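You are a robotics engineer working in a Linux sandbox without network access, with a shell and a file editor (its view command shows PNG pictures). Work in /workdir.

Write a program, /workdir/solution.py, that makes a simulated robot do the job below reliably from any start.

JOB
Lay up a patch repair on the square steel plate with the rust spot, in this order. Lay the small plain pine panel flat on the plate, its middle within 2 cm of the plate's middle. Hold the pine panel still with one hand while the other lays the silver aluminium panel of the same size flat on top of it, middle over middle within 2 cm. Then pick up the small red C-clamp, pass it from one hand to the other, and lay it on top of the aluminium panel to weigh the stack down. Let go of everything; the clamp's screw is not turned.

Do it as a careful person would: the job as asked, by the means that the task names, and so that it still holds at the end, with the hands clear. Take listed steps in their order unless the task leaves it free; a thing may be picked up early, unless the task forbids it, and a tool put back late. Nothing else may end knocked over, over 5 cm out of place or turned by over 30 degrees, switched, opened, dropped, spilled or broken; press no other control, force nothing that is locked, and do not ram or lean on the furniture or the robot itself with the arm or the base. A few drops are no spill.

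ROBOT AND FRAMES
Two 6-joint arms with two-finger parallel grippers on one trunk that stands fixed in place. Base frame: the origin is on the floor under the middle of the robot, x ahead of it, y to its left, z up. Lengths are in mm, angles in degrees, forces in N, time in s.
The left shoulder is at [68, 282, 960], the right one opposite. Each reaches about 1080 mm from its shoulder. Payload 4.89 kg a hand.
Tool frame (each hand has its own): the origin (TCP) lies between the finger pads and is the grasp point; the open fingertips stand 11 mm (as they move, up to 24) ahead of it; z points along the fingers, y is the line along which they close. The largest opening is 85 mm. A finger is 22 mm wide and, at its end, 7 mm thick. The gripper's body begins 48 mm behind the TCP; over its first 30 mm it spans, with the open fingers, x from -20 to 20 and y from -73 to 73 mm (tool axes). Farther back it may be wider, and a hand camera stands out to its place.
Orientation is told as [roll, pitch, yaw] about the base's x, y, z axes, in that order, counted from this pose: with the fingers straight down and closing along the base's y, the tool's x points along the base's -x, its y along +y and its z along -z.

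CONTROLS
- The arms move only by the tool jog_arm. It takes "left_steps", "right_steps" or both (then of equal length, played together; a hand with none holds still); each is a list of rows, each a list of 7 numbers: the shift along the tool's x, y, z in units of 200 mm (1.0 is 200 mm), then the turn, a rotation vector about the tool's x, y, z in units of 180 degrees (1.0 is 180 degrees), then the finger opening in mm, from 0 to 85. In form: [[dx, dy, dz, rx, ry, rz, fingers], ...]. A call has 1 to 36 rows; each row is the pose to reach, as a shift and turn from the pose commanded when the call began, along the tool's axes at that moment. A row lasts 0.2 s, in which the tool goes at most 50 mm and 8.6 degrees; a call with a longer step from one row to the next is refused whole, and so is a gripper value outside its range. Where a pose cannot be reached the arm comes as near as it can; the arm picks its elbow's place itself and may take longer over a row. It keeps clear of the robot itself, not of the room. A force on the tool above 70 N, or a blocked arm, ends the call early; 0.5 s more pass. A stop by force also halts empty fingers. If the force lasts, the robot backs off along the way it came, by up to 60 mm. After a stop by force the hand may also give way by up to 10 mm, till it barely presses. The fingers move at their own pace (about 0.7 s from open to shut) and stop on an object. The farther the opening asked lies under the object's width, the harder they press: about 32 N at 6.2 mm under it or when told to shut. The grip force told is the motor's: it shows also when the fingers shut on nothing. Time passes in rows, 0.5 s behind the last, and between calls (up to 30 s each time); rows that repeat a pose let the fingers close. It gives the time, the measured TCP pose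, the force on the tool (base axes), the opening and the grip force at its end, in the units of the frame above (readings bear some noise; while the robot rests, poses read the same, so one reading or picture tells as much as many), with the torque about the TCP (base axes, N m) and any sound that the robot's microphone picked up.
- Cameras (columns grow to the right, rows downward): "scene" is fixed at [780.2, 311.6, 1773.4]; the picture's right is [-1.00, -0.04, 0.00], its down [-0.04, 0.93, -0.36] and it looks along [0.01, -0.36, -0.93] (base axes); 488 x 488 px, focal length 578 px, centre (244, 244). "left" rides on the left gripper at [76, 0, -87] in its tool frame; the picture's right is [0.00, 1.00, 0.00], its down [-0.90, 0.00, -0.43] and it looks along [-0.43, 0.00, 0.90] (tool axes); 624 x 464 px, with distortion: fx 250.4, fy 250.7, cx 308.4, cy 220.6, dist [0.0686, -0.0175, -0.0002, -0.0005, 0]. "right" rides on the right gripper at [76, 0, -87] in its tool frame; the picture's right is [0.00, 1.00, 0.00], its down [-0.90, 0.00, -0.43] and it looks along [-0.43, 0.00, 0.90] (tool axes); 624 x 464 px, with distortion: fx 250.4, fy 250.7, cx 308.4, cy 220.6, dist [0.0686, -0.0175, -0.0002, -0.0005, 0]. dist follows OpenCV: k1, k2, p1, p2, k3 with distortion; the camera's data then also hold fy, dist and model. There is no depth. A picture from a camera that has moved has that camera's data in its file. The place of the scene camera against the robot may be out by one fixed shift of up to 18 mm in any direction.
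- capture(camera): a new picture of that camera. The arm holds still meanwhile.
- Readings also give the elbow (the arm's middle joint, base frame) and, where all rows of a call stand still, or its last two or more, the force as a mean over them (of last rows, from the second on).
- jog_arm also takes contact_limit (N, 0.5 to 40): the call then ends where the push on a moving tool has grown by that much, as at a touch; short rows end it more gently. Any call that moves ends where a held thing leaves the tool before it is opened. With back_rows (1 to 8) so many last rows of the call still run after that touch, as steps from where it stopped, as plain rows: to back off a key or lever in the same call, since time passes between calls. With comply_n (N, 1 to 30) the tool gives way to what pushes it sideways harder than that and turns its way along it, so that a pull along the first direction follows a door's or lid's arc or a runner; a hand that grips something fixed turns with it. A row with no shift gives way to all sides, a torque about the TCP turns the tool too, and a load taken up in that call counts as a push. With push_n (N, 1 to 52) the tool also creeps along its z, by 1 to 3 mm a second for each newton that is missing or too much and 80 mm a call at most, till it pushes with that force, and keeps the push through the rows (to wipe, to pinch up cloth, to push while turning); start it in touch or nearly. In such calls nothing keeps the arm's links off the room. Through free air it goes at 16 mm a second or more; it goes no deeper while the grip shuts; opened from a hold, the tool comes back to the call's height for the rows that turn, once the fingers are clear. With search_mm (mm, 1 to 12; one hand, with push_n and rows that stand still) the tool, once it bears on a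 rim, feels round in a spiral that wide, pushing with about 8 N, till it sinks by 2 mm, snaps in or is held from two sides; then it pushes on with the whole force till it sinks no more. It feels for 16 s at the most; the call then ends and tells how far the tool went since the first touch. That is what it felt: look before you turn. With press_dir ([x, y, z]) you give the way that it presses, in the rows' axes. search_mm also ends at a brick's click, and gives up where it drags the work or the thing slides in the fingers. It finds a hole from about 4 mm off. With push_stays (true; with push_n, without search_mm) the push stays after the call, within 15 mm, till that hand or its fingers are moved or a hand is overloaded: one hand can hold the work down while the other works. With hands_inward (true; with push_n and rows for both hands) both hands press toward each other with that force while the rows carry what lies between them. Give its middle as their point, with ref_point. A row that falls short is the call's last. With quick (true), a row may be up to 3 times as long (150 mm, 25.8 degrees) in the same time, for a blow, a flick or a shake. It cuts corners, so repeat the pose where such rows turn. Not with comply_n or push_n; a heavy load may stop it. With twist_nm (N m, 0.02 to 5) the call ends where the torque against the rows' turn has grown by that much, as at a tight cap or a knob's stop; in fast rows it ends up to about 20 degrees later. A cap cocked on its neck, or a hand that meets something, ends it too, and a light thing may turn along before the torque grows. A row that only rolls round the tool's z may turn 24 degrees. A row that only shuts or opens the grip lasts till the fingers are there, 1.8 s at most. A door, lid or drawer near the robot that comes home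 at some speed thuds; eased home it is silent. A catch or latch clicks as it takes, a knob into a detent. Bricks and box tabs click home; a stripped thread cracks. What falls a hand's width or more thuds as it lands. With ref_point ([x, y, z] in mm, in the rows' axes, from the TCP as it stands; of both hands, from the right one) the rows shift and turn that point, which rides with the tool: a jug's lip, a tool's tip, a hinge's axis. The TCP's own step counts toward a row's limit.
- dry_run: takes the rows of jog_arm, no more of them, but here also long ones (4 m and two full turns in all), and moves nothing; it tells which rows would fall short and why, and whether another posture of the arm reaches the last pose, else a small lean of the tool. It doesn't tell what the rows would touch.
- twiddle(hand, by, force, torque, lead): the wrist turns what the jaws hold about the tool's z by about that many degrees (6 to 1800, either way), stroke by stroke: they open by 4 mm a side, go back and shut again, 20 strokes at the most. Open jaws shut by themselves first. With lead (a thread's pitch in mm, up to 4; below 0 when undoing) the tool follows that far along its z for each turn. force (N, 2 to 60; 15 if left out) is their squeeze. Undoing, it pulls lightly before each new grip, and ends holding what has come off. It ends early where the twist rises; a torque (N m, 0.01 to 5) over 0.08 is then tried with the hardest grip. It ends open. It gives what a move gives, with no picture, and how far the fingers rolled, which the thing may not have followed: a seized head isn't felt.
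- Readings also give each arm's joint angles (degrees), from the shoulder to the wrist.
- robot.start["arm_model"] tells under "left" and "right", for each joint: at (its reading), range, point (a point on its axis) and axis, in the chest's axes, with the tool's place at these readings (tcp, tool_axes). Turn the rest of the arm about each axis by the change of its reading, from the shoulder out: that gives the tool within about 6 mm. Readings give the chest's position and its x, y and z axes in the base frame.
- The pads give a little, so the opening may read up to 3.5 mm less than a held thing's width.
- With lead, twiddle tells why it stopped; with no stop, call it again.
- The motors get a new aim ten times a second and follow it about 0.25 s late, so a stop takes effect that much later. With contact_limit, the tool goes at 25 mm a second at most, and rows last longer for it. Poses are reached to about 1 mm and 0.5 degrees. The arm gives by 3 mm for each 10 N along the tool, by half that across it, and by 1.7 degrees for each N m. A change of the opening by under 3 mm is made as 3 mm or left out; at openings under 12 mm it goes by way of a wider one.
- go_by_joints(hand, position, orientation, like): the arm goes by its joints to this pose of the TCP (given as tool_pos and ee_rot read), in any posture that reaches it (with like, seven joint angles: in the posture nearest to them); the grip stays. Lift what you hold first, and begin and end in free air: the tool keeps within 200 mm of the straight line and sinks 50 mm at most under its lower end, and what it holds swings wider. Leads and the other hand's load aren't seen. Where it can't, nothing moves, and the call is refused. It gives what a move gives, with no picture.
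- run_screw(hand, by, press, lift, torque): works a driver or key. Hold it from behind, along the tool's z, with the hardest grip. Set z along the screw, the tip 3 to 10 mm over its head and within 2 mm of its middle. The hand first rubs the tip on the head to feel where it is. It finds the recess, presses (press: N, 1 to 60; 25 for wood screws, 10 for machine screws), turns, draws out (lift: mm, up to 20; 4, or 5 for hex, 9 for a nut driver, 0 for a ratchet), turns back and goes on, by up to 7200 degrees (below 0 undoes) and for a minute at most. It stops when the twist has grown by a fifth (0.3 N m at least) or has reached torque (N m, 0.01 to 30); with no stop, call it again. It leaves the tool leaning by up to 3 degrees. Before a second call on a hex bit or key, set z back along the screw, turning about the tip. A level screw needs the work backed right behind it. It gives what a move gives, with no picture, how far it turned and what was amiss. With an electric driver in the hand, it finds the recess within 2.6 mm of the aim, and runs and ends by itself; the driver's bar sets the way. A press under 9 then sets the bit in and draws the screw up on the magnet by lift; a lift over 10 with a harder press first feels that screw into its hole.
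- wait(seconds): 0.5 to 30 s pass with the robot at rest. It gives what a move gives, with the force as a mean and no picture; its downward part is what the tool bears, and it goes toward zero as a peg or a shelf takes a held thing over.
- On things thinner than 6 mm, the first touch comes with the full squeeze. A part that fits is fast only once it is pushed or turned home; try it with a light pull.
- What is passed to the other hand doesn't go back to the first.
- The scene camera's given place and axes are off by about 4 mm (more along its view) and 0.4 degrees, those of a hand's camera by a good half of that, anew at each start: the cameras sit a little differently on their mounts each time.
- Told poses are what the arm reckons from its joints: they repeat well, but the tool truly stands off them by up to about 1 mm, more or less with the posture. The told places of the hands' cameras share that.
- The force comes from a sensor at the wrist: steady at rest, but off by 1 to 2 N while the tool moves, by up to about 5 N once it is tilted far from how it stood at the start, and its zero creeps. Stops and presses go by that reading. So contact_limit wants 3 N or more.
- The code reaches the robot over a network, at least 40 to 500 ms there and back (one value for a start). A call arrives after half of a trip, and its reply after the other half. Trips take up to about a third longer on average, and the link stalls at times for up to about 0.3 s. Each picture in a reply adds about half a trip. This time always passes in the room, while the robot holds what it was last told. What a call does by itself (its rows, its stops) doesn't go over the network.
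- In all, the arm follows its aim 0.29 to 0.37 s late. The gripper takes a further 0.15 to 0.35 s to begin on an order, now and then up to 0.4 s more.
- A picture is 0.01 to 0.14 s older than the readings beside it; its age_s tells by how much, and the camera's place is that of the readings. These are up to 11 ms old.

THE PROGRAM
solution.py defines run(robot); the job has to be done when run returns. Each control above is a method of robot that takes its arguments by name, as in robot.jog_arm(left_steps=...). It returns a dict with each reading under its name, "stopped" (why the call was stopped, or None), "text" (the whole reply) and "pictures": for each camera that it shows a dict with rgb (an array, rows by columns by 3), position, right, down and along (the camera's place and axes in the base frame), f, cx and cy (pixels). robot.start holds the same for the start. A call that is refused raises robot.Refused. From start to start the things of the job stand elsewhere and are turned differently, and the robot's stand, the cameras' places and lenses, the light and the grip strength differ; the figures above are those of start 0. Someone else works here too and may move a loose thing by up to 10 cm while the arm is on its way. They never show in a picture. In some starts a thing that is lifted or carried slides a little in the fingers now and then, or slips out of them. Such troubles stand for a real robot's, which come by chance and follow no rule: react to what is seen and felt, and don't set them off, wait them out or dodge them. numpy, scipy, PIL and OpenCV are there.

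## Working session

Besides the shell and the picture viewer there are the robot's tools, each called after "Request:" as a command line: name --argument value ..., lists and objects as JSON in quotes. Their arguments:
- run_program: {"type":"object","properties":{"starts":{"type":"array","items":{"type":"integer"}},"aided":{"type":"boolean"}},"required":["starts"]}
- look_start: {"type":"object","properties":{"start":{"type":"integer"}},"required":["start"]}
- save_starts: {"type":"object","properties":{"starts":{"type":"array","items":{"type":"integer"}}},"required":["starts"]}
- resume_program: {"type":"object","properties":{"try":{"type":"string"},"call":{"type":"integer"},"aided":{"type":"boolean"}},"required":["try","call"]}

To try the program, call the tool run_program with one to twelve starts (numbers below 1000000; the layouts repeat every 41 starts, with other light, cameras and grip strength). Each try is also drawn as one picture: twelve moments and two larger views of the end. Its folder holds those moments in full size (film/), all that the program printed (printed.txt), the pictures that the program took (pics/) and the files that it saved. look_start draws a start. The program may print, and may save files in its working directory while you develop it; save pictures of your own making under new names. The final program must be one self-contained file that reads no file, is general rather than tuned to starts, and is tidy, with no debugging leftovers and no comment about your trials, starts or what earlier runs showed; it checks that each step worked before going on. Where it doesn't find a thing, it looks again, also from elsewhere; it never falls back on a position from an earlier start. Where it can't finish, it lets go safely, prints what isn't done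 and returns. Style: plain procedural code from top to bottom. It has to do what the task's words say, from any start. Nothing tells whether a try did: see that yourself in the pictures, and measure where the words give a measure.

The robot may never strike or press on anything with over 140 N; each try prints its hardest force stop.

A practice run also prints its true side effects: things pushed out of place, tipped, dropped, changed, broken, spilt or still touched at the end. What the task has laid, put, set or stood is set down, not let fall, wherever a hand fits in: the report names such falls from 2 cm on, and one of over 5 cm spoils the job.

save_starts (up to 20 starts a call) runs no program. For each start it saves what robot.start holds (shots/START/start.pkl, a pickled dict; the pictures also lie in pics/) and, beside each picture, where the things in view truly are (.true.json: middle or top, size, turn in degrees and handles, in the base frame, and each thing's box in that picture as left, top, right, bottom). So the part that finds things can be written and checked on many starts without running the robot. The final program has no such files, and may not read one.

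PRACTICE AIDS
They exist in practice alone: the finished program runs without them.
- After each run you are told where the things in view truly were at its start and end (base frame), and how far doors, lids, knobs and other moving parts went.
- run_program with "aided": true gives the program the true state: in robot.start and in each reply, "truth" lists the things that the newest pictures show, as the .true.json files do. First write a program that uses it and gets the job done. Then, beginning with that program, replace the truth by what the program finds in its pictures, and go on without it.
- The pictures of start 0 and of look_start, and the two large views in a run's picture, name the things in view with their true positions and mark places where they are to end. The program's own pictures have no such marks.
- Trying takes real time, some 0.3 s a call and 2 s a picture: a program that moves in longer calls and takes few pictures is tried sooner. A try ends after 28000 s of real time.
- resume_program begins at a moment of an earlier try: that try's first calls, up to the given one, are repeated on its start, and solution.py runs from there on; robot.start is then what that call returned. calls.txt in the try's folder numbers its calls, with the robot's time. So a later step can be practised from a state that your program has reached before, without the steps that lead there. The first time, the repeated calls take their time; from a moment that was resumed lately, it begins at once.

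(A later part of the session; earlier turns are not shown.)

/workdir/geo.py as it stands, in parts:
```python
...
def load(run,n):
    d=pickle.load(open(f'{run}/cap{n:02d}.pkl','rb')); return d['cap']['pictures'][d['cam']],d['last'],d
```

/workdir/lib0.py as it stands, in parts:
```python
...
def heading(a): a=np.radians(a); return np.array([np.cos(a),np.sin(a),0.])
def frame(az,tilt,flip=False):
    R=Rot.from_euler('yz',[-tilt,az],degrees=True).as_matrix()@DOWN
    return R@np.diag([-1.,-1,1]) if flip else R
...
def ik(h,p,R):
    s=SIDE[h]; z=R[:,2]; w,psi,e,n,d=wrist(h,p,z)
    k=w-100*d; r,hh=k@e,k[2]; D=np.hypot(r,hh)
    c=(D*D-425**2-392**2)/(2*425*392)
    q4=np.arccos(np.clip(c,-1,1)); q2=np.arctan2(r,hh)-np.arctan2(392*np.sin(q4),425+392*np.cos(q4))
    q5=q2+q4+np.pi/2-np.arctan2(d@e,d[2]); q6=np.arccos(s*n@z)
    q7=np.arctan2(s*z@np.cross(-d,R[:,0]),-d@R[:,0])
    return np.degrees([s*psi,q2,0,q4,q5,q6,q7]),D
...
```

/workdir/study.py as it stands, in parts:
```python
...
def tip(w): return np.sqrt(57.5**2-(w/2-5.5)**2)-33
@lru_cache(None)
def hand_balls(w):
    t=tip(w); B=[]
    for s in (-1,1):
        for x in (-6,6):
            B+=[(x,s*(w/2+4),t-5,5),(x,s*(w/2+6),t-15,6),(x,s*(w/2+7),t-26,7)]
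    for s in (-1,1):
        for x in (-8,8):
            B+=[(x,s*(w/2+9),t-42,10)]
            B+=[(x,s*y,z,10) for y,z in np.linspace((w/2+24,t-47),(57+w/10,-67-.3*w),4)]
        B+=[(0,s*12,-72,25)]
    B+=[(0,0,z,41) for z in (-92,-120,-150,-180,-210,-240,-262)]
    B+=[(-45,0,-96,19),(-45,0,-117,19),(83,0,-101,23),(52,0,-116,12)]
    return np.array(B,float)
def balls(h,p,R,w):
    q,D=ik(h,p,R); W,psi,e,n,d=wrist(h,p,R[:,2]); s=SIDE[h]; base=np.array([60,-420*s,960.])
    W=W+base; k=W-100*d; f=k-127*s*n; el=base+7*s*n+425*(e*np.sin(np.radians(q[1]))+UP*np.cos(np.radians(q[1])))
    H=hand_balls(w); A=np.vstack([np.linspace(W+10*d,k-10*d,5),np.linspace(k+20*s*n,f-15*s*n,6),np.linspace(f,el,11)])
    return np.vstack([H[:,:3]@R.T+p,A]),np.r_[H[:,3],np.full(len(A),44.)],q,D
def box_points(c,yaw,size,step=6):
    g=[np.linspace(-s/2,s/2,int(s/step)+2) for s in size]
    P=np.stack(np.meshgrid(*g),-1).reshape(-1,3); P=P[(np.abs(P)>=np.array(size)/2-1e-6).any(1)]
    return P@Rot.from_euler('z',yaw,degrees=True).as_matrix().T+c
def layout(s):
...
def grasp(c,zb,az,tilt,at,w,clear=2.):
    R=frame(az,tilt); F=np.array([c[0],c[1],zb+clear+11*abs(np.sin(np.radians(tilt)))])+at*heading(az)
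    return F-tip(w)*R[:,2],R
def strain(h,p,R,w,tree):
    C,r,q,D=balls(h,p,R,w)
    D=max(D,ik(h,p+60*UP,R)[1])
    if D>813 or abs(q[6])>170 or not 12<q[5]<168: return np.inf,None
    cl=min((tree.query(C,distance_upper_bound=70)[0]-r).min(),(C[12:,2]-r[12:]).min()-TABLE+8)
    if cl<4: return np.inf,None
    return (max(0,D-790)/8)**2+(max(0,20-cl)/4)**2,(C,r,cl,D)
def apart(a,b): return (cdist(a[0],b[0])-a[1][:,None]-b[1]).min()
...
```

```bash
cd /workdir
python3 - <<'E'
s=open('study.py').read()
a=s.index('@lru_cache'); b=s.index('def balls')
s=s[:a]+'''@lru_cache(None)
def hand_balls(w):
    t=tip(w); B=[]
    for s in (-1,1):
        for x in (-7,7):
            B+=[(x,s*(w/2+3.5),t-4,4.5),(x,s*(w/2+5.5),t-13,5.5),(x,s*(w/2+7),t-24,6.5)]
    for s in (-1,1):
        for x in (-1,1):
            B+=[(7*x,s*(w/2+7),t-35,7),(7*x,s*(w/2+18),t-45,7)]
            B+=[(8*x,s*y,z,7.5) for y,z in np.linspace((w/2+26,t-50),(57+w/9,-67-.28*w),5)]
            B+=[(13*x,s*y,z,7.5) for y,z in np.linspace((w/2+7,t-45),(w/4+12,-50),2)]
        B+=[(0,s*12,-70,22),(0,s*17,-86,27)]
        B+=[(-48,s*6,z,12) for z in (-93,-107,-121)]
    B+=[(0,0,z,39) for z in (-98,-120,-145,-170,-195,-220,-242,-262)]
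    B+=[(83,0,-101,23),(52,0,-116,12)]
    return np.array(B,float)
'''+s[b:]
s=s.replace("np.full(len(A),44.)","np.full(len(A),42.)")
open('study.py','w').write(s)
E
cat > study4.py <<'E'
from study import *
import sys
for s in map(int,sys.argv[2:]):
    th,cl=layout(s); t0=time.time()
    pl=np.array(th['hitch plate']['centre'])+eval(sys.argv[1]); clamp=th['C-clamp']
    tree=cKDTree(np.vstack([cl,box_points(clamp['centre'],clamp['yaw'],clamp['size'])]))
    res=[]
    top=np.array([pl[0],pl[1],842.])
    for a in range(0,91,5):
        u,m=heading(a),heading(a+90); ps=[]
        for tilt in (20,30,40,50,57,-50,-60):
            for sh in (0,-12,-24):
                p,R=grasp(pl-12*m,842,a+180*(tilt<0),tilt,np.sign(tilt)*(5*np.tan(np.radians(abs(tilt)))+sh),56)
                c,b=strain('right',p,R,64,tree)
                if b: ps.append((c+(sh/15)**2+abs(tilt)/30,tilt,sh,b))
        if not ps: continue
        for ah in range(-50,21,5):
            if not 20<=a-ah<=140: continue
            for tilt in (30,37,45,55,65):
                for roll in (0,90,180,270):
                    R=frame(ah,tilt)@Rot.from_euler('z',roll,degrees=True).as_matrix()
                    K=np.array([(x,y,24.2) for x in(-11,11) for y in (-7,7)])@R.T
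                    low=K[K[:,2]<K[:,2].min()+.5]; lead=low[np.argmin(low@m)]
                    off=3.5+lead@m-(K@m).min()+2.5
                    if off>14.5: continue
                    for spot in (0,20,38):
                        p=top+24.5*m+spot*u-lead
                        c1,b1=strain('left',p,R,0,tree)
                        if not b1: continue
                        for c2,t2,sh,b2 in ps:
                            if c1+c2>12: continue
                            g=apart(b1,(b2[0]-(off-12)*m,b2[1]))
                            if g>4: res.append((c1+c2+(max(0,15-g)/4)**2+(off-10)/2,a,t2,sh,ah,tilt,roll,spot,off,g,b1[2],b2[2],b1[3],b2[3]))
    res.sort(); print(s,pl[:2],len(res),f'{time.time()-t0:.1f}s')
    seen=set()
    for r in res:
        if r[6] not in seen and len(seen)<2: seen.add(r[6]); print('   cost %.1f a %d tilt %d sh %d | ah %d tilt %d roll %d spot %d off %.1f | gap %.0f cl %.0f %.0f D %.0f %.0f'%r)
E
python3 study4.py '[0,0,0]' 5 11 14 15 17 21 25 32 36 40;python3 study4.py '[-10,0,0]' 5 11 15 17 32 40
```

```text
5 [1029.  -84.] 1204 2.0s
   cost 4.2 a 55 tilt -50 sh -12 | ah -20 tilt 55 roll 270 spot 20 off 13.8 | gap 20 cl 24 36 D 790 786
   cost 8.4 a 60 tilt -50 sh -24 | ah -5 tilt 55 roll 90 spot 0 off 13.3 | gap 12 cl 18 31 D 800 789
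11 [1024.   33.] 1202 2.4s
   cost 4.0 a 30 tilt 57 sh 0 | ah -25 tilt 45 roll 90 spot 38 off 14.1 | gap 16 cl 25 24 D 783 790
   cost 7.3 a 50 tilt -50 sh -24 | ah -20 tilt 55 roll 270 spot 0 off 13.5 | gap 12 cl 18 38 D 733 795
14 [934.  -6.] 8316 4.4s
   cost 1.4 a 65 tilt 30 sh 0 | ah 10 tilt 65 roll 90 spot 38 off 10.8 | gap 17 cl 21 69 D 699 789
   cost 1.4 a 65 tilt 30 sh 0 | ah 10 tilt 65 roll 270 spot 38 off 10.8 | gap 17 cl 21 69 D 699 789
15 [1014.  -71.] 743 2.6s
   cost 6.0 a 65 tilt -60 sh 0 | ah 0 tilt 65 roll 270 spot 38 off 11.4 | gap 13 cl 14 19 D 782 796
   cost 6.5 a 65 tilt -60 sh -12 | ah 10 tilt 55 roll 90 spot 20 off 12.6 | gap 15 cl 18 19 D 802 788
17 [1013.   -2.] 1367 3.0s
   cost 4.0 a 30 tilt 57 sh 0 | ah -25 tilt 45 roll 90 spot 38 off 14.1 | gap 16 cl 19 24 D 784 766
   cost 6.5 a 60 tilt -50 sh -24 | ah -5 tilt 65 roll 270 spot 0 off 11.4 | gap 11 cl 18 38 D 742 793
21 [1004.   11.] 1671 3.0s
   cost 3.9 a 45 tilt 57 sh 0 | ah 0 tilt 37 roll 90 spot 38 off 13.9 | gap 15 cl 23 24 D 789 776
   cost 7.2 a 65 tilt -60 sh -24 | ah 0 tilt 65 roll 270 spot 0 off 11.4 | gap 10 cl 18 20 D 735 792
25 [1005.    8.] 1824 3.1s
   cost 3.9 a 45 tilt 57 sh 0 | ah 0 tilt 37 roll 90 spot 38 off 13.9 | gap 15 cl 23 24 D 791 776
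   cost 7.3 a 65 tilt 57 sh -24 | ah -5 tilt 55 roll 270 spot 0 off 13.5 | gap 11 cl 19 24 D 734 793
32 [1007.  -47.] 991 3.0s
   cost 6.6 a 65 tilt -50 sh -24 | ah -5 tilt 55 roll 270 spot 0 off 13.5 | gap 12 cl 23 50 D 762 787
   cost 6.8 a 70 tilt -60 sh -12 | ah 15 tilt 55 roll 90 spot 20 off 12.6 | gap 15 cl 15 26 D 792 798
36 [966. -14.] 4245 4.4s
   cost 3.5 a 50 tilt -50 sh -12 | ah 15 tilt 37 roll 90 spot 38 off 12.4 | gap 16 cl 25 45 D 779 734
   cost 3.9 a 75 tilt -60 sh 0 | ah 5 tilt 55 roll 270 spot 38 off 13.5 | gap 14 cl 24 19 D 715 786
40 [1029.  -44.] 198 2.1s
   cost 7.8 a 30 tilt 57 sh -12 | ah -25 tilt 45 roll 90 spot 20 off 14.1 | gap 14 cl 20 24 D 804 754
   cost 16.0 a 55 tilt -60 sh -24 | ah 0 tilt 45 roll 270 spot 38 off 14.1 | gap 6 cl 19 21 D 807 779
5 [1019.  -84.] 1829 2.5s
   cost 3.8 a 60 tilt -60 sh 0 | ah -10 tilt 55 roll 270 spot 38 off 13.5 | gap 14 cl 22 27 D 786 787
   cost 5.5 a 65 tilt -60 sh -12 | ah 0 tilt 65 roll 180 spot 38 off 14.4 | gap 14 cl 20 24 D 796 790
11 [1014.   33.] 1873 3.3s
   cost 3.9 a 50 tilt -60 sh -12 | ah 15 tilt 45 roll 90 spot 38 off 11.7 | gap 12 cl 21 19 D 783 789
   cost 5.8 a 55 tilt -60 sh -12 | ah -15 tilt 55 roll 270 spot 20 off 13.5 | gap 13 cl 19 18 D 729 798
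15 [1004.  -71.] 1625 3.3s
   cost 4.4 a 65 tilt -50 sh -12 | ah -10 tilt 55 roll 270 spot 20 off 13.8 | gap 20 cl 18 38 D 764 786
   cost 4.6 a 70 tilt -60 sh -12 | ah 10 tilt 55 roll 90 spot 20 off 13.0 | gap 16 cl 18 18 D 792 790
17 [1003.   -2.] 1863 3.3s
   cost 4.0 a 45 tilt 57 sh 0 | ah 0 tilt 37 roll 90 spot 38 off 13.9 | gap 15 cl 23 23 D 793 770
   cost 4.9 a 65 tilt -60 sh -12 | ah 0 tilt 65 roll 270 spot 20 off 11.4 | gap 11 cl 18 19 D 739 795
32 [997. -47.] 1995 3.7s
   cost 3.8 a 70 tilt 57 sh -12 | ah 0 tilt 65 roll 270 spot 20 off 11.6 | gap 18 cl 17 24 D 755 790
   cost 3.9 a 70 tilt -60 sh -12 | ah 15 tilt 55 roll 90 spot 20 off 12.6 | gap 15 cl 22 32 D 783 789
40 [1019.  -44.] 473 2.5s
   cost 6.3 a 30 tilt 57 sh -12 | ah -25 tilt 45 roll 90 spot 20 off 14.1 | gap 14 cl 16 24 D 795 745
   cost 8.5 a 65 tilt -60 sh -24 | ah -5 tilt 55 roll 270 spot 0 off 13.5 | gap 11 cl 16 19 D 771 792
```

```bash
cd /workdir; sed -i 's/(20,30,40,50,57,-50,-60)/(20,30,40,50)/; s/for tilt in (30,37,45,55,65)/for tilt in (30,35,40,45,50,55,60,65)/;s/for spot in (0,20,38)/for spot in (0,13,26,39)/' study4.py; python3 study4.py '[0,0,0]' 5 11 15 17 21 25 32 36 37 40;python3 study4.py '[-10,0,0]' 5 11 15 17 32 40; python3 study4.py '[-7,-7,0]' 15 32 40
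```

```text
5 [1029.  -84.] 1177 3.9s
   cost 3.7 a 55 tilt 50 sh 0 | ah -15 tilt 60 roll 270 spot 26 off 12.6 | gap 13 cl 18 29 D 789 795
   cost 8.4 a 60 tilt 50 sh -24 | ah -5 tilt 55 roll 90 spot 0 off 13.3 | gap 12 cl 18 30 D 800 789
11 [1024.   33.] 744 4.4s
   cost 4.4 a 30 tilt 50 sh -12 | ah -25 tilt 45 roll 90 spot 39 off 14.1 | gap 17 cl 25 42 D 784 786
   cost 7.4 a 45 tilt 50 sh -24 | ah -25 tilt 55 roll 270 spot 0 off 13.5 | gap 12 cl 16 23 D 735 788
15 [1014.  -71.] 534 5.3s
   cost 7.3 a 60 tilt 40 sh -24 | ah 0 tilt 55 roll 90 spot 0 off 13.0 | gap 11 cl 17 30 D 787 795
   cost 7.9 a 60 tilt 40 sh -24 | ah -5 tilt 65 roll 270 spot 26 off 11.4 | gap 15 cl 13 30 D 777 795
17 [1013.   -2.] 763 5.2s
   cost 4.4 a 45 tilt 50 sh -12 | ah -5 tilt 40 roll 90 spot 39 off 14.2 | gap 16 cl 19 26 D 790 776
   cost 7.0 a 50 tilt 40 sh -24 | ah -5 tilt 65 roll 270 spot 0 off 10.8 | gap 9 cl 18 39 D 743 794
21 [1004.   11.] 1031 5.5s
   cost 3.9 a 35 tilt 50 sh -12 | ah 0 tilt 40 roll 90 spot 39 off 12.2 | gap 12 cl 20 42 D 789 761
   cost 7.6 a 55 tilt 40 sh -24 | ah 0 tilt 65 roll 270 spot 0 off 10.8 | gap 9 cl 18 38 D 735 798
25 [1005.    8.] 1076 5.5s
   cost 3.9 a 35 tilt 50 sh -12 | ah 0 tilt 40 roll 90 spot 39 off 12.2 | gap 12 cl 19 42 D 791 761
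   cost 8.0 a 65 tilt 50 sh -24 | ah -5 tilt 60 roll 270 spot 0 off 12.6 | gap 12 cl 18 39 D 730 800
32 [1007.  -47.] 569 5.6s
   cost 6.2 a 65 tilt 50 sh -24 | ah -5 tilt 60 roll 270 spot 0 off 12.6 | gap 12 cl 22 38 D 759 787
   cost 7.2 a 65 tilt 50 sh -24 | ah 10 tilt 60 roll 90 spot 0 off 11.7 | gap 9 cl 20 38 D 785 787
36 [966. -14.] 3708 8.0s
   cost 2.9 a 65 tilt 40 sh 0 | ah 0 tilt 60 roll 270 spot 26 off 12.3 | gap 12 cl 21 39 D 712 791
   cost 3.5 a 50 tilt 50 sh 0 | ah 10 tilt 35 roll 90 spot 39 off 13.4 | gap 14 cl 26 42 D 778 745
37 [1013.  -81.] 2178 5.6s
   cost 2.7 a 60 tilt 50 sh 0 | ah 0 tilt 60 roll 90 spot 39 off 12.1 | gap 21 cl 20 42 D 788 790
   cost 2.9 a 50 tilt 40 sh 0 | ah -15 tilt 60 roll 270 spot 26 off 12.3 | gap 12 cl 20 48 D 776 791
40 [1029.  -44.] 83 4.2s
   cost 9.5 a 35 tilt 50 sh -12 | ah -20 tilt 45 roll 90 spot 26 off 14.1 | gap 11 cl 16 40 D 804 766
   cost 13.7 a 50 tilt 40 sh -24 | ah -20 tilt 50 roll 270 spot 0 off 14.5 | gap 6 cl 14 32 D 777 797
5 [1019.  -84.] 1875 4.5s
   cost 3.5 a 60 tilt 50 sh 0 | ah -10 tilt 60 roll 270 spot 26 off 12.6 | gap 13 cl 25 28 D 782 795
   cost 6.9 a 65 tilt 50 sh -24 | ah -5 tilt 55 roll 90 spot 0 off 13.5 | gap 12 cl 18 27 D 791 792
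11 [1014.   33.] 1325 4.9s
   cost 3.9 a 35 tilt 50 sh -12 | ah 0 tilt 40 roll 90 spot 39 off 12.2 | gap 12 cl 21 42 D 789 779
   cost 6.6 a 50 tilt 50 sh -24 | ah -25 tilt 55 roll 270 spot 0 off 13.8 | gap 12 cl 20 22 D 725 786
15 [1004.  -71.] 1518 6.3s
   cost 4.5 a 60 tilt 40 sh -12 | ah -10 tilt 55 roll 270 spot 13 off 13.5 | gap 13 cl 19 31 D 766 794
   cost 7.0 a 65 tilt 40 sh -24 | ah 0 tilt 65 roll 180 spot 39 off 14.4 | gap 14 cl 20 30 D 776 797
17 [1003.   -2.] 1165 6.4s
   cost 4.0 a 35 tilt 50 sh -12 | ah 0 tilt 40 roll 90 spot 39 off 12.2 | gap 12 cl 19 42 D 793 756
   cost 5.6 a 50 tilt 40 sh -12 | ah 0 tilt 65 roll 270 spot 13 off 10.5 | gap 8 cl 18 41 D 744 794
32 [997. -47.] 1279 6.8s
   cost 4.5 a 70 tilt 50 sh -12 | ah 15 tilt 60 roll 90 spot 26 off 11.7 | gap 12 cl 21 31 D 782 798
   cost 4.8 a 65 tilt 50 sh -12 | ah 0 tilt 65 roll 270 spot 13 off 11.4 | gap 12 cl 16 42 D 757 785
40 [1019.  -44.] 184 5.1s
   cost 7.1 a 30 tilt 50 sh -12 | ah -25 tilt 45 roll 90 spot 26 off 14.1 | gap 11 cl 17 42 D 798 752
   cost 9.9 a 55 tilt 40 sh -24 | ah -5 tilt 60 roll 270 spot 0 off 12.1 | gap 8 cl 16 32 D 768 796
15 [1007.  -78.] 1313 6.4s
   cost 5.5 a 60 tilt 40 sh -12 | ah -5 tilt 65 roll 270 spot 39 off 11.4 | gap 15 cl 14 30 D 775 795
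   cost 6.3 a 60 tilt 40 sh -24 | ah 0 tilt 55 roll 90 spot 0 off 13.0 | gap 11 cl 20 32 D 785 787
32 [1000.  -54.] 1177 7.1s
   cost 4.2 a 65 tilt 50 sh -12 | ah -5 tilt 65 roll 270 spot 13 off 11.6 | gap 12 cl 17 39 D 755 786
   cost 4.9 a 70 tilt 50 sh -12 | ah 15 tilt 60 roll 90 spot 26 off 11.7 | gap 12 cl 22 28 D 788 799
40 [1022.  -51.] 188 5.1s
   cost 8.5 a 30 tilt 50 sh -12 | ah -25 tilt 45 roll 90 spot 26 off 14.1 | gap 11 cl 19 42 D 804 753
   cost 11.6 a 50 tilt 40 sh -24 | ah -20 tilt 55 roll 270 spot 0 off 13.5 | gap 12 cl 11 35 D 766 788
```

```bash
cd /workdir
mkdir -p src; cat > src/a_head.py <<'E'
"""Lay up a patch: pine panel on the plate, aluminium panel on the held pine, clamp on top.

Poses are 4 x 4 matrices in the base frame, lengths are in mm and angles in degrees.
"""
from functools import lru_cache
from itertools import product
from types import SimpleNamespace

import cv2
import numpy as np
from numpy.linalg import inv, norm
from scipy.ndimage import map_coordinates
from scipy.spatial import cKDTree
from scipy.spatial.distance import cdist
from scipy.spatial.transform import Rotation

BENCH = 810.0
UP = np.array([0.0, 0.0, 1.0])
SIDE = {"left": -1.0, "right": 1.0}
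OTHER = {"left": "right", "right": "left"}

PLATE, PINE, ALU, CLAMP = "steel plate", "pine panel", "aluminium panel", "clamp"
SIZE = {PLATE: (140, 140, 12), PINE: (90, 56, 20), ALU: (90, 56, 20), CLAMP: (56, 95, 16)}
# Each thing as boxes (middle, size) in its own frame; of the clamp, the three red bars.
PARTS = {name: [((0, 0, 0), size)] for name, size in SIZE.items()}
PARTS[CLAMP] = [((-23.5, 12.7, 0), (9, 60, 16)), ((-5.5, 43, 0), (36, 9, 16)),
                ((-5.5, -18, 0), (36, 9, 16))]

# What the program knows at the moment; run() fills it.
S = SimpleNamespace()


class Failed(Exception):
    """A step that didn't work; the text says why."""


# ---------------------------------------------------------------- geometry

def unit(vector):
    return vector / norm(vector)


def heading(angle):
    return np.array([np.cos(np.radians(angle)), np.sin(np.radians(angle)), 0.0])


def pose(position, rotation=np.eye(3)):
    result = np.eye(4)
    result[:3, :3], result[:3, 3] = rotation, position
    return result


def turn(axes, angles):
    return Rotation.from_euler(axes, angles, degrees=True).as_matrix()


def shifted(frame, shift):
    return pose(frame[:3, 3] + shift, frame[:3, :3])


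def apply(frame, points):
    return np.asarray(points, float) @ frame[:3, :3].T + frame[:3, 3]


def azimuth(vector):
    return np.degrees(np.arctan2(vector[1], vector[0]))


def angle_between(a, b):
    return np.degrees(Rotation.from_matrix(a[:3, :3].T @ b[:3, :3]).magnitude())


@lru_cache(maxsize=4096)
def pointing(direction, tilt, roll=0):
    """Tool axes with the fingers leaning by tilt towards direction, the camera behind them."""
    return turn("ZYZ", [direction, 180 - tilt, roll])


# ---------------------------------------------------------------- the robot's shape

UPPER_ARM, FOREARM, WRIST_SIDE, WRIST_LINK, TOOL_LENGTH = 425.0, 392.0, 134.0, 100.0, 242.0
FINGER_BALLS = 12


def tip_length(gap):
    """How far the fingertips stand ahead of the TCP at this opening."""
    return np.sqrt(57.5 ** 2 - (gap / 2 - 5.5) ** 2) - 33


def cross(a, b):
    return np.array([a[1] * b[2] - a[2] * b[1], a[2] * b[0] - a[0] * b[2],
                     a[0] * b[1] - a[1] * b[0]])


def posture(hand, tool):
    """Where the arm's links lie for this pose of the tool, elbow up."""
    side, along = SIDE[hand], tool[:3, 2]
    wrist = tool[:3, 3] - TOOL_LENGTH * along
    x, y, _ = wrist - S.shoulder[hand]
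    swing = np.arctan2(y, x) - side * np.arcsin(min(1, WRIST_SIDE / np.hypot(x, y)))
    ahead = heading(np.degrees(swing))
    inward = side * cross(UP, ahead)
    link = unit(side * cross(along, inward))
    bend = wrist - WRIST_LINK * link
    out, up = (bend - S.shoulder[hand]) @ ahead, bend[2] - S.shoulder[hand][2]
    stretch = np.hypot(out, up)
    lean = np.arctan2(out, up) - np.arccos(
        min(1, (stretch ** 2 + UPPER_ARM ** 2 - FOREARM ** 2) / (2 * stretch * UPPER_ARM)))
    elbow = S.shoulder[hand] + UPPER_ARM * (ahead * np.sin(lean) + UP * np.cos(lean))
    roll = np.degrees(np.arctan2(side * along @ cross(tool[:3, 0], link), -link @ tool[:3, 0]))
    reachable = 250 < stretch < 813 and abs(roll) < 168 and abs(along @ inward) < 0.96
    return SimpleNamespace(wrist=wrist, link=link, bend=bend, inward=inward, elbow=elbow,
                           stretch=stretch, roll=roll, reachable=reachable)


@lru_cache(maxsize=None)
def gripper_balls(gap):
    """The gripper with its camera as balls (x, y, z, radius) in the tool frame, fingers first."""
    tip, y = tip_length(gap), gap / 2
    balls = [(7 * i, j * (y + out), tip - back, radius) for i, j in product((-1, 1), repeat=2)
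             for out, back, radius in ((3.5, 4, 4.5), (5.5, 13, 5.5), (7, 24, 6.5))]
    for i, j in product((-1, 1), repeat=2):
        balls += [(7 * i, j * (y + 7), tip - 35, 7), (7 * i, j * (y + 18), tip - 45, 7)]
        outer = np.linspace((y + 26, tip - 50), (57 + gap / 9, -67 - 0.28 * gap), 5)
        balls += [(8 * i, j * a, b, 7.5) for a, b in outer]
        balls += [(13 * i, j * (y + 7), tip - 45, 7.5), (13 * i, j * (y / 2 + 12), -50, 7.5)]
    for j in (-1, 1):
        balls += [(0, 12 * j, -70, 22), (0, 17 * j, -86, 27)]
        balls += [(-48, 6 * j, z, 12) for z in (-93, -107, -121)]
    balls += [(0, 0, z, 39) for z in np.linspace(-98, -262, 8)]
    balls += [(83, 0, -101, 23), (52, 0, -116, 12)]
    return np.array(balls, float)


def arm_balls(hand, tool, gap):
    """Gripper, wrist and forearm as balls (x, y, z, radius) in the base frame."""
    arm, gripper = posture(hand, tool), gripper_balls(round(gap))
    forearm = arm.bend - 127 * arm.inward
    ends = ((arm.wrist + 10 * arm.link, arm.bend - 10 * arm.link, 5),
            (arm.bend + 20 * arm.inward, forearm - 15 * arm.inward, 6), (forearm, arm.elbow, 11))
    links = [a + (b - a) * (np.arange(n) / (n - 1))[:, None] for a, b, n in ends]
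    middles = np.vstack([apply(tool, gripper[:, :3])] + links)
    radii = np.concatenate([gripper[:, 3], np.full(20, 42.0), (52, 62)])
    return np.column_stack([middles, radii])


def gap_between(a, b):
    return (cdist(a[:, :3], b[:, :3]) - a[:, 3:] - b[:, 3]).min()


# ---------------------------------------------------------------- moving

def tool_pose(hand):
    rotation = turn("xyz", S.reading[hand + "_ee_rot"]) @ np.diag([-1.0, 1, -1])
    return pose(S.reading[hand + "_tool_pos"], rotation)


def finger_gap(hand):
    return S.reading[hand + "_finger_gap"]


def line(hand, start, goal, step):
    """Poses along a straight line, with the last joint turning the way that its limits allow."""
    rolls = posture(hand, start).roll, posture(hand, goal).roll
    count = int(max(norm(goal[:3, 3] - start[:3, 3]) / step, angle_between(start, goal) / 7)) + 1
    while True:
        poses = []
        for t in np.arange(1, count + 1) / count:
            between = start + t * (goal - start)
            z = between[:3, 2] = unit(between[:3, 2])
            roll = np.radians(rolls[0] + t * (rolls[1] - rolls[0]))
            x = Rotation.from_rotvec(SIDE[hand] * roll * z).apply(-posture(hand, between).link)
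            poses.append(pose(between[:3, 3], np.column_stack([x, cross(z, x), z])))
        worst = max(angle_between(a, b) for a, b in zip([start] + poses, poses))
        if worst <= 8 or count > 200:
            return poses
        count += 1 + count // 6


def jog(hand, poses, **options):
    """Runs the hand through the poses. Tells whether it came to the end without a stop."""
    for first in range(0, len(poses), 36):
        rows = []
        for goal in poses[first:first + 36]:
            step = inv(S.aim[hand]) @ goal
            spin = Rotation.from_matrix(step[:3, :3]).as_rotvec() / np.pi
            rows.append([*map(float, step[:3, 3] / 200), *map(float, spin), S.opening[hand]])
        S.reading = S.robot.jog_arm(**{hand + "_steps": rows}, **options)
        there = tool_pose(hand)
        if S.reading["stopped"] or norm(there[:3, 3] - goal[:3, 3]) > 6:
            S.aim[hand] = there
            return False
        S.aim[hand] = goal
    return True


def move(hand, goal, step=20, **options):
    return jog(hand, line(hand, S.aim[hand], goal, step), **options)


def set_fingers(hand, opening):
    S.opening[hand] = opening
    jog(hand, [S.aim[hand]] * 2)
    return finger_gap(hand)
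E
cat > dev_collect.py <<'E'
import pickle
def run(robot):
    S.robot,S.reading=robot,robot.start
    S.shoulder={h:np.array(robot.start['chest position'])+robot.start['arm_model'][h]['point'][0] for h in SIDE}
    S.aim={h:tool_pose(h) for h in SIDE}; S.opening={h:85 for h in SIDE}
    T={t['name']:t for t in robot.start['truth']}; out=[]
    def cap(h,tag):
        r=robot.capture(camera=h); out.append(dict(tag=tag,hand=h,pic=r['pictures'][h],truth=r['truth'],tool=tool_pose(h),gap=finger_gap(h)))
        print(tag,np.round(tool_pose(h)[:3,3]-S.aim[h][:3,3],1),round(angle_between(tool_pose(h),S.aim[h]),2))
    for h,ys in (('left',(130,180)),('right',(-200,-250))):
        for y in ys:
            move(h,pose([730,y,1070],pointing(0,22)),45); cap(h,'stereo')
    move('left',pose([600,330,1070],pointing(0,0)),45)
    def look(h,n,tilt,az):
        R=pointing(az,tilt); g=pose(np.array(T[n]['centre'])-R@[55,0,132],R)
        if posture(h,g).reachable: move(h,g,45); cap(h,'look '+n); return True
    for n in ('hitch plate','pine cleat','aluminium spacer'):
        for tilt in (0,15,30,45):
            if look('right',n,tilt,10): break
    S.opening['right']=66
    for n,tilt in (('aluminium spacer',50),('pine cleat',30)):
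        R=pointing(0,tilt); c=np.array(T[n]['centre']); g=pose(c-20*R[:,2]+70*UP,R)
        move('right',shifted(S.aim['right'],0),45); move('right',shifted(g,60*UP),45); move('right',g,30); cap('right','hover '+n); move('right',shifted(g,60*UP),45)
    move('right',pose([600,-330,1070],pointing(0,0)),45)
    for tilt in (0,15,30):
        if look('left','C-clamp',tilt,-10): break
    pickle.dump(dict(start=robot.start,caps=out),open('data.pkl','wb'))
E
cat src/a_head.py dev_collect.py > solution.py; python3 - <<'E'
exec(open('/workdir/src/a_head.py').read())
import lib0,pickle
d=pickle.load(open('/workdir/shots/0/start.pkl','rb'))
S.shoulder={h:np.array(d['chest position'])+d['arm_model'][h]['point'][0] for h in SIDE}
print(np.abs(pointing(30,40)-lib0.frame(30,40)).max())
for h in SIDE:
    T=pose([800,-50,900],pointing(30,40,50)); print(posture(h,T).roll,posture(h,T).stretch,lib0.ik(h,T[:3,3],T[:3,:3]))
    L=line(h,pose([600,0,1000],pointing(0,0)),T,40); print(len(L),np.abs(L[-1]-T).max())
E
```

```text
2.220446049250313e-16
6.019070376829495 717.4738536600735 (array([ 32.69720594,  55.50865133,   0.        ,  57.18057426,
       133.74039379, 124.8323961 ,   6.02587842]), np.float64(717.5521746771709))
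7 3.3306690738754696e-16
37.83183165735881 584.2398054998099 (array([ 14.27072099,  41.72107583,   0.        ,  88.79504589,
       169.44317447,  79.96470439,  37.82517162]), np.float64(584.2052878089738))
7 2.220446049250313e-16
```

```bash
cd /workdir && cat src/a_head.py && cat dev_collect.py
```

```text
"""Lay up a patch: pine panel on the plate, aluminium panel on the held pine, clamp on top.

Poses are 4 x 4 matrices in the base frame, lengths are in mm and angles in degrees.
"""
from functools import lru_cache
from itertools import product
from types import SimpleNamespace

import cv2
import numpy as np
from numpy.linalg import inv, norm
from scipy.ndimage import map_coordinates
from scipy.spatial import cKDTree
from scipy.spatial.distance import cdist
from scipy.spatial.transform import Rotation

BENCH = 810.0
UP = np.array([0.0, 0.0, 1.0])
SIDE = {"left": -1.0, "right": 1.0}
OTHER = {"left": "right", "right": "left"}

PLATE, PINE, ALU, CLAMP = "steel plate", "pine panel", "aluminium panel", "clamp"
SIZE = {PLATE: (140, 140, 12), PINE: (90, 56, 20), ALU: (90, 56, 20), CLAMP: (56, 95, 16)}
# Each thing as boxes (middle, size) in its own frame; of the clamp, the three red bars.
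PARTS = {name: [((0, 0, 0), size)] for name, size in SIZE.items()}
PARTS[CLAMP] = [((-23.5, 12.7, 0), (9, 60, 16)), ((-5.5, 43, 0), (36, 9, 16)),
                ((-5.5, -18, 0), (36, 9, 16))]

# What the program knows at the moment; run() fills it.
S = SimpleNamespace()


class Failed(Exception):
    """A step that didn't work; the text says why."""


# ---------------------------------------------------------------- geometry

def unit(vector):
    return vector / norm(vector)


def heading(angle):
    return np.array([np.cos(np.radians(angle)), np.sin(np.radians(angle)), 0.0])


def pose(position, rotation=np.eye(3)):
    result = np.eye(4)
    result[:3, :3], result[:3, 3] = rotation, position
    return result


def turn(axes, angles):
    return Rotation.from_euler(axes, angles, degrees=True).as_matrix()


def shifted(frame, shift):
    return pose(frame[:3, 3] + shift, frame[:3, :3])


def apply(frame, points):
    return np.asarray(points, float) @ frame[:3, :3].T + frame[:3, 3]


def azimuth(vector):
    return np.degrees(np.arctan2(vector[1], vector[0]))


def angle_between(a, b):
    return np.degrees(Rotation.from_matrix(a[:3, :3].T @ b[:3, :3]).magnitude())


@lru_cache(maxsize=4096)
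def pointing(direction, tilt, roll=0):
    """Tool axes with the fingers leaning by tilt towards direction, the camera behind them."""
    return turn("ZYZ", [direction, 180 - tilt, roll])


# ---------------------------------------------------------------- the robot's shape

UPPER_ARM, FOREARM, WRIST_SIDE, WRIST_LINK, TOOL_LENGTH = 425.0, 392.0, 134.0, 100.0, 242.0
FINGER_BALLS = 12


def tip_length(gap):
    """How far the fingertips stand ahead of the TCP at this opening."""
    return np.sqrt(57.5 ** 2 - (gap / 2 - 5.5) ** 2) - 33


def cross(a, b):
    return np.array([a[1] * b[2] - a[2] * b[1], a[2] * b[0] - a[0] * b[2],
                     a[0] * b[1] - a[1] * b[0]])


def posture(hand, tool):
    """Where the arm's links lie for this pose of the tool, elbow up."""
    side, along = SIDE[hand], tool[:3, 2]
    wrist = tool[:3, 3] - TOOL_LENGTH * along
    x, y, _ = wrist - S.shoulder[hand]
    swing = np.arctan2(y, x) - side * np.arcsin(min(1, WRIST_SIDE / np.hypot(x, y)))
    ahead = heading(np.degrees(swing))
    inward = side * cross(UP, ahead)
    link = unit(side * cross(along, inward))
    bend = wrist - WRIST_LINK * link
    out, up = (bend - S.shoulder[hand]) @ ahead, bend[2] - S.shoulder[hand][2]
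    stretch = np.hypot(out, up)
    lean = np.arctan2(out, up) - np.arccos(
        min(1, (stretch ** 2 + UPPER_ARM ** 2 - FOREARM ** 2) / (2 * stretch * UPPER_ARM)))
    elbow = S.shoulder[hand] + UPPER_ARM * (ahead * np.sin(lean) + UP * np.cos(lean))
    roll = np.degrees(np.arctan2(side * along @ cross(tool[:3, 0], link), -link @ tool[:3, 0]))
    reachable = 250 < stretch < 813 and abs(roll) < 168 and abs(along @ inward) < 0.96
    return SimpleNamespace(wrist=wrist, link=link, bend=bend, inward=inward, elbow=elbow,
                           stretch=stretch, roll=roll, reachable=reachable)


@lru_cache(maxsize=None)
def gripper_balls(gap):
    """The gripper with its camera as balls (x, y, z, radius) in the tool frame, fingers first."""
    tip, y = tip_length(gap), gap / 2
    balls = [(7 * i, j * (y + out), tip - back, radius) for i, j in product((-1, 1), repeat=2)
             for out, back, radius in ((3.5, 4, 4.5), (5.5, 13, 5.5), (7, 24, 6.5))]
    for i, j in product((-1, 1), repeat=2):
        balls += [(7 * i, j * (y + 7), tip - 35, 7), (7 * i, j * (y + 18), tip - 45, 7)]
        outer = np.linspace((y + 26, tip - 50), (57 + gap / 9, -67 - 0.28 * gap), 5)
        balls += [(8 * i, j * a, b, 7.5) for a, b in outer]
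        balls += [(13 * i, j * (y + 7), tip - 45, 7.5), (13 * i, j * (y / 2 + 12), -50, 7.5)]
    for j in (-1, 1):
        balls += [(0, 12 * j, -70, 22), (0, 17 * j, -86, 27)]
        balls += [(-48, 6 * j, z, 12) for z in (-93, -107, -121)]
    balls += [(0, 0, z, 39) for z in np.linspace(-98, -262, 8)]
    balls += [(83, 0, -101, 23), (52, 0, -116, 12)]
    return np.array(balls, float)


def arm_balls(hand, tool, gap):
    """Gripper, wrist and forearm as balls (x, y, z, radius) in the base frame."""
    arm, gripper = posture(hand, tool), gripper_balls(round(gap))
    forearm = arm.bend - 127 * arm.inward
    ends = ((arm.wrist + 10 * arm.link, arm.bend - 10 * arm.link, 5),
            (arm.bend + 20 * arm.inward, forearm - 15 * arm.inward, 6), (forearm, arm.elbow, 11))
    links = [a + (b - a) * (np.arange(n) / (n - 1))[:, None] for a, b, n in ends]
    middles = np.vstack([apply(tool, gripper[:, :3])] + links)
    radii = np.concatenate([gripper[:, 3], np.full(20, 42.0), (52, 62)])
    return np.column_stack([middles, radii])


def gap_between(a, b):
    return (cdist(a[:, :3], b[:, :3]) - a[:, 3:] - b[:, 3]).min()


# ---------------------------------------------------------------- moving

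def tool_pose(hand):
    rotation = turn("xyz", S.reading[hand + "_ee_rot"]) @ np.diag([-1.0, 1, -1])
    return pose(S.reading[hand + "_tool_pos"], rotation)


def finger_gap(hand):
    return S.reading[hand + "_finger_gap"]


def line(hand, start, goal, step):
    """Poses along a straight line, with the last joint turning the way that its limits allow."""
    rolls = posture(hand, start).roll, posture(hand, goal).roll
    count = int(max(norm(goal[:3, 3] - start[:3, 3]) / step, angle_between(start, goal) / 7)) + 1
    while True:
        poses = []
        for t in np.arange(1, count + 1) / count:
            between = start + t * (goal - start)
            z = between[:3, 2] = unit(between[:3, 2])
            roll = np.radians(rolls[0] + t * (rolls[1] - rolls[0]))
            x = Rotation.from_rotvec(SIDE[hand] * roll * z).apply(-posture(hand, between).link)
            poses.append(pose(between[:3, 3], np.column_stack([x, cross(z, x), z])))
        worst = max(angle_between(a, b) for a, b in zip([start] + poses, poses))
        if worst <= 8 or count > 200:
            return poses
        count += 1 + count // 6


def jog(hand, poses, **options):
    """Runs the hand through the poses. Tells whether it came to the end without a stop."""
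    for first in range(0, len(poses), 36):
        rows = []
        for goal in poses[first:first + 36]:
            step = inv(S.aim[hand]) @ goal
            spin = Rotation.from_matrix(step[:3, :3]).as_rotvec() / np.pi
            rows.append([*map(float, step[:3, 3] / 200), *map(float, spin), S.opening[hand]])
        S.reading = S.robot.jog_arm(**{hand + "_steps": rows}, **options)
        there = tool_pose(hand)
        if S.reading["stopped"] or norm(there[:3, 3] - goal[:3, 3]) > 6:
            S.aim[hand] = there
            return False
        S.aim[hand] = goal
    return True


def move(hand, goal, step=20, **options):
    return jog(hand, line(hand, S.aim[hand], goal, step), **options)


def set_fingers(hand, opening):
    S.opening[hand] = opening
    jog(hand, [S.aim[hand]] * 2)
    return finger_gap(hand)
import pickle
def run(robot):
    S.robot,S.reading=robot,robot.start
    S.shoulder={h:np.array(robot.start['chest position'])+robot.start['arm_model'][h]['point'][0] for h in SIDE}
    S.aim={h:tool_pose(h) for h in SIDE}; S.opening={h:85 for h in SIDE}
    T={t['name']:t for t in robot.start['truth']}; out=[]
    def cap(h,tag):
        r=robot.capture(camera=h); out.append(dict(tag=tag,hand=h,pic=r['pictures'][h],truth=r['truth'],tool=tool_pose(h),gap=finger_gap(h)))
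        print(tag,np.round(tool_pose(h)[:3,3]-S.aim[h][:3,3],1),round(angle_between(tool_pose(h),S.aim[h]),2))
    for h,ys in (('left',(130,180)),('right',(-200,-250))):
        for y in ys:
            move(h,pose([730,y,1070],pointing(0,22)),45); cap(h,'stereo')
    move('left',pose([600,330,1070],pointing(0,0)),45)
    def look(h,n,tilt,az):
        R=pointing(az,tilt); g=pose(np.array(T[n]['centre'])-R@[55,0,132],R)
        if posture(h,g).reachable: move(h,g,45); cap(h,'look '+n); return True
    for n in ('hitch plate','pine cleat','aluminium spacer'):
        for tilt in (0,15,30,45):
            if look('right',n,tilt,10): break
    S.opening['right']=66
    for n,tilt in (('aluminium spacer',50),('pine cleat',30)):
        R=pointing(0,tilt); c=np.array(T[n]['centre']); g=pose(c-20*R[:,2]+70*UP,R)
        move('right',shifted(S.aim['right'],0),45); move('right',shifted(g,60*UP),45); move('right',g,30); cap('right','hover '+n); move('right',shifted(g,60*UP),45)
    move('right',pose([600,-330,1070],pointing(0,0)),45)
    for tilt in (0,15,30):
        if look('left','C-clamp',tilt,-10): break
    pickle.dump(dict(start=robot.start,caps=out),open('data.pkl','wb'))
```

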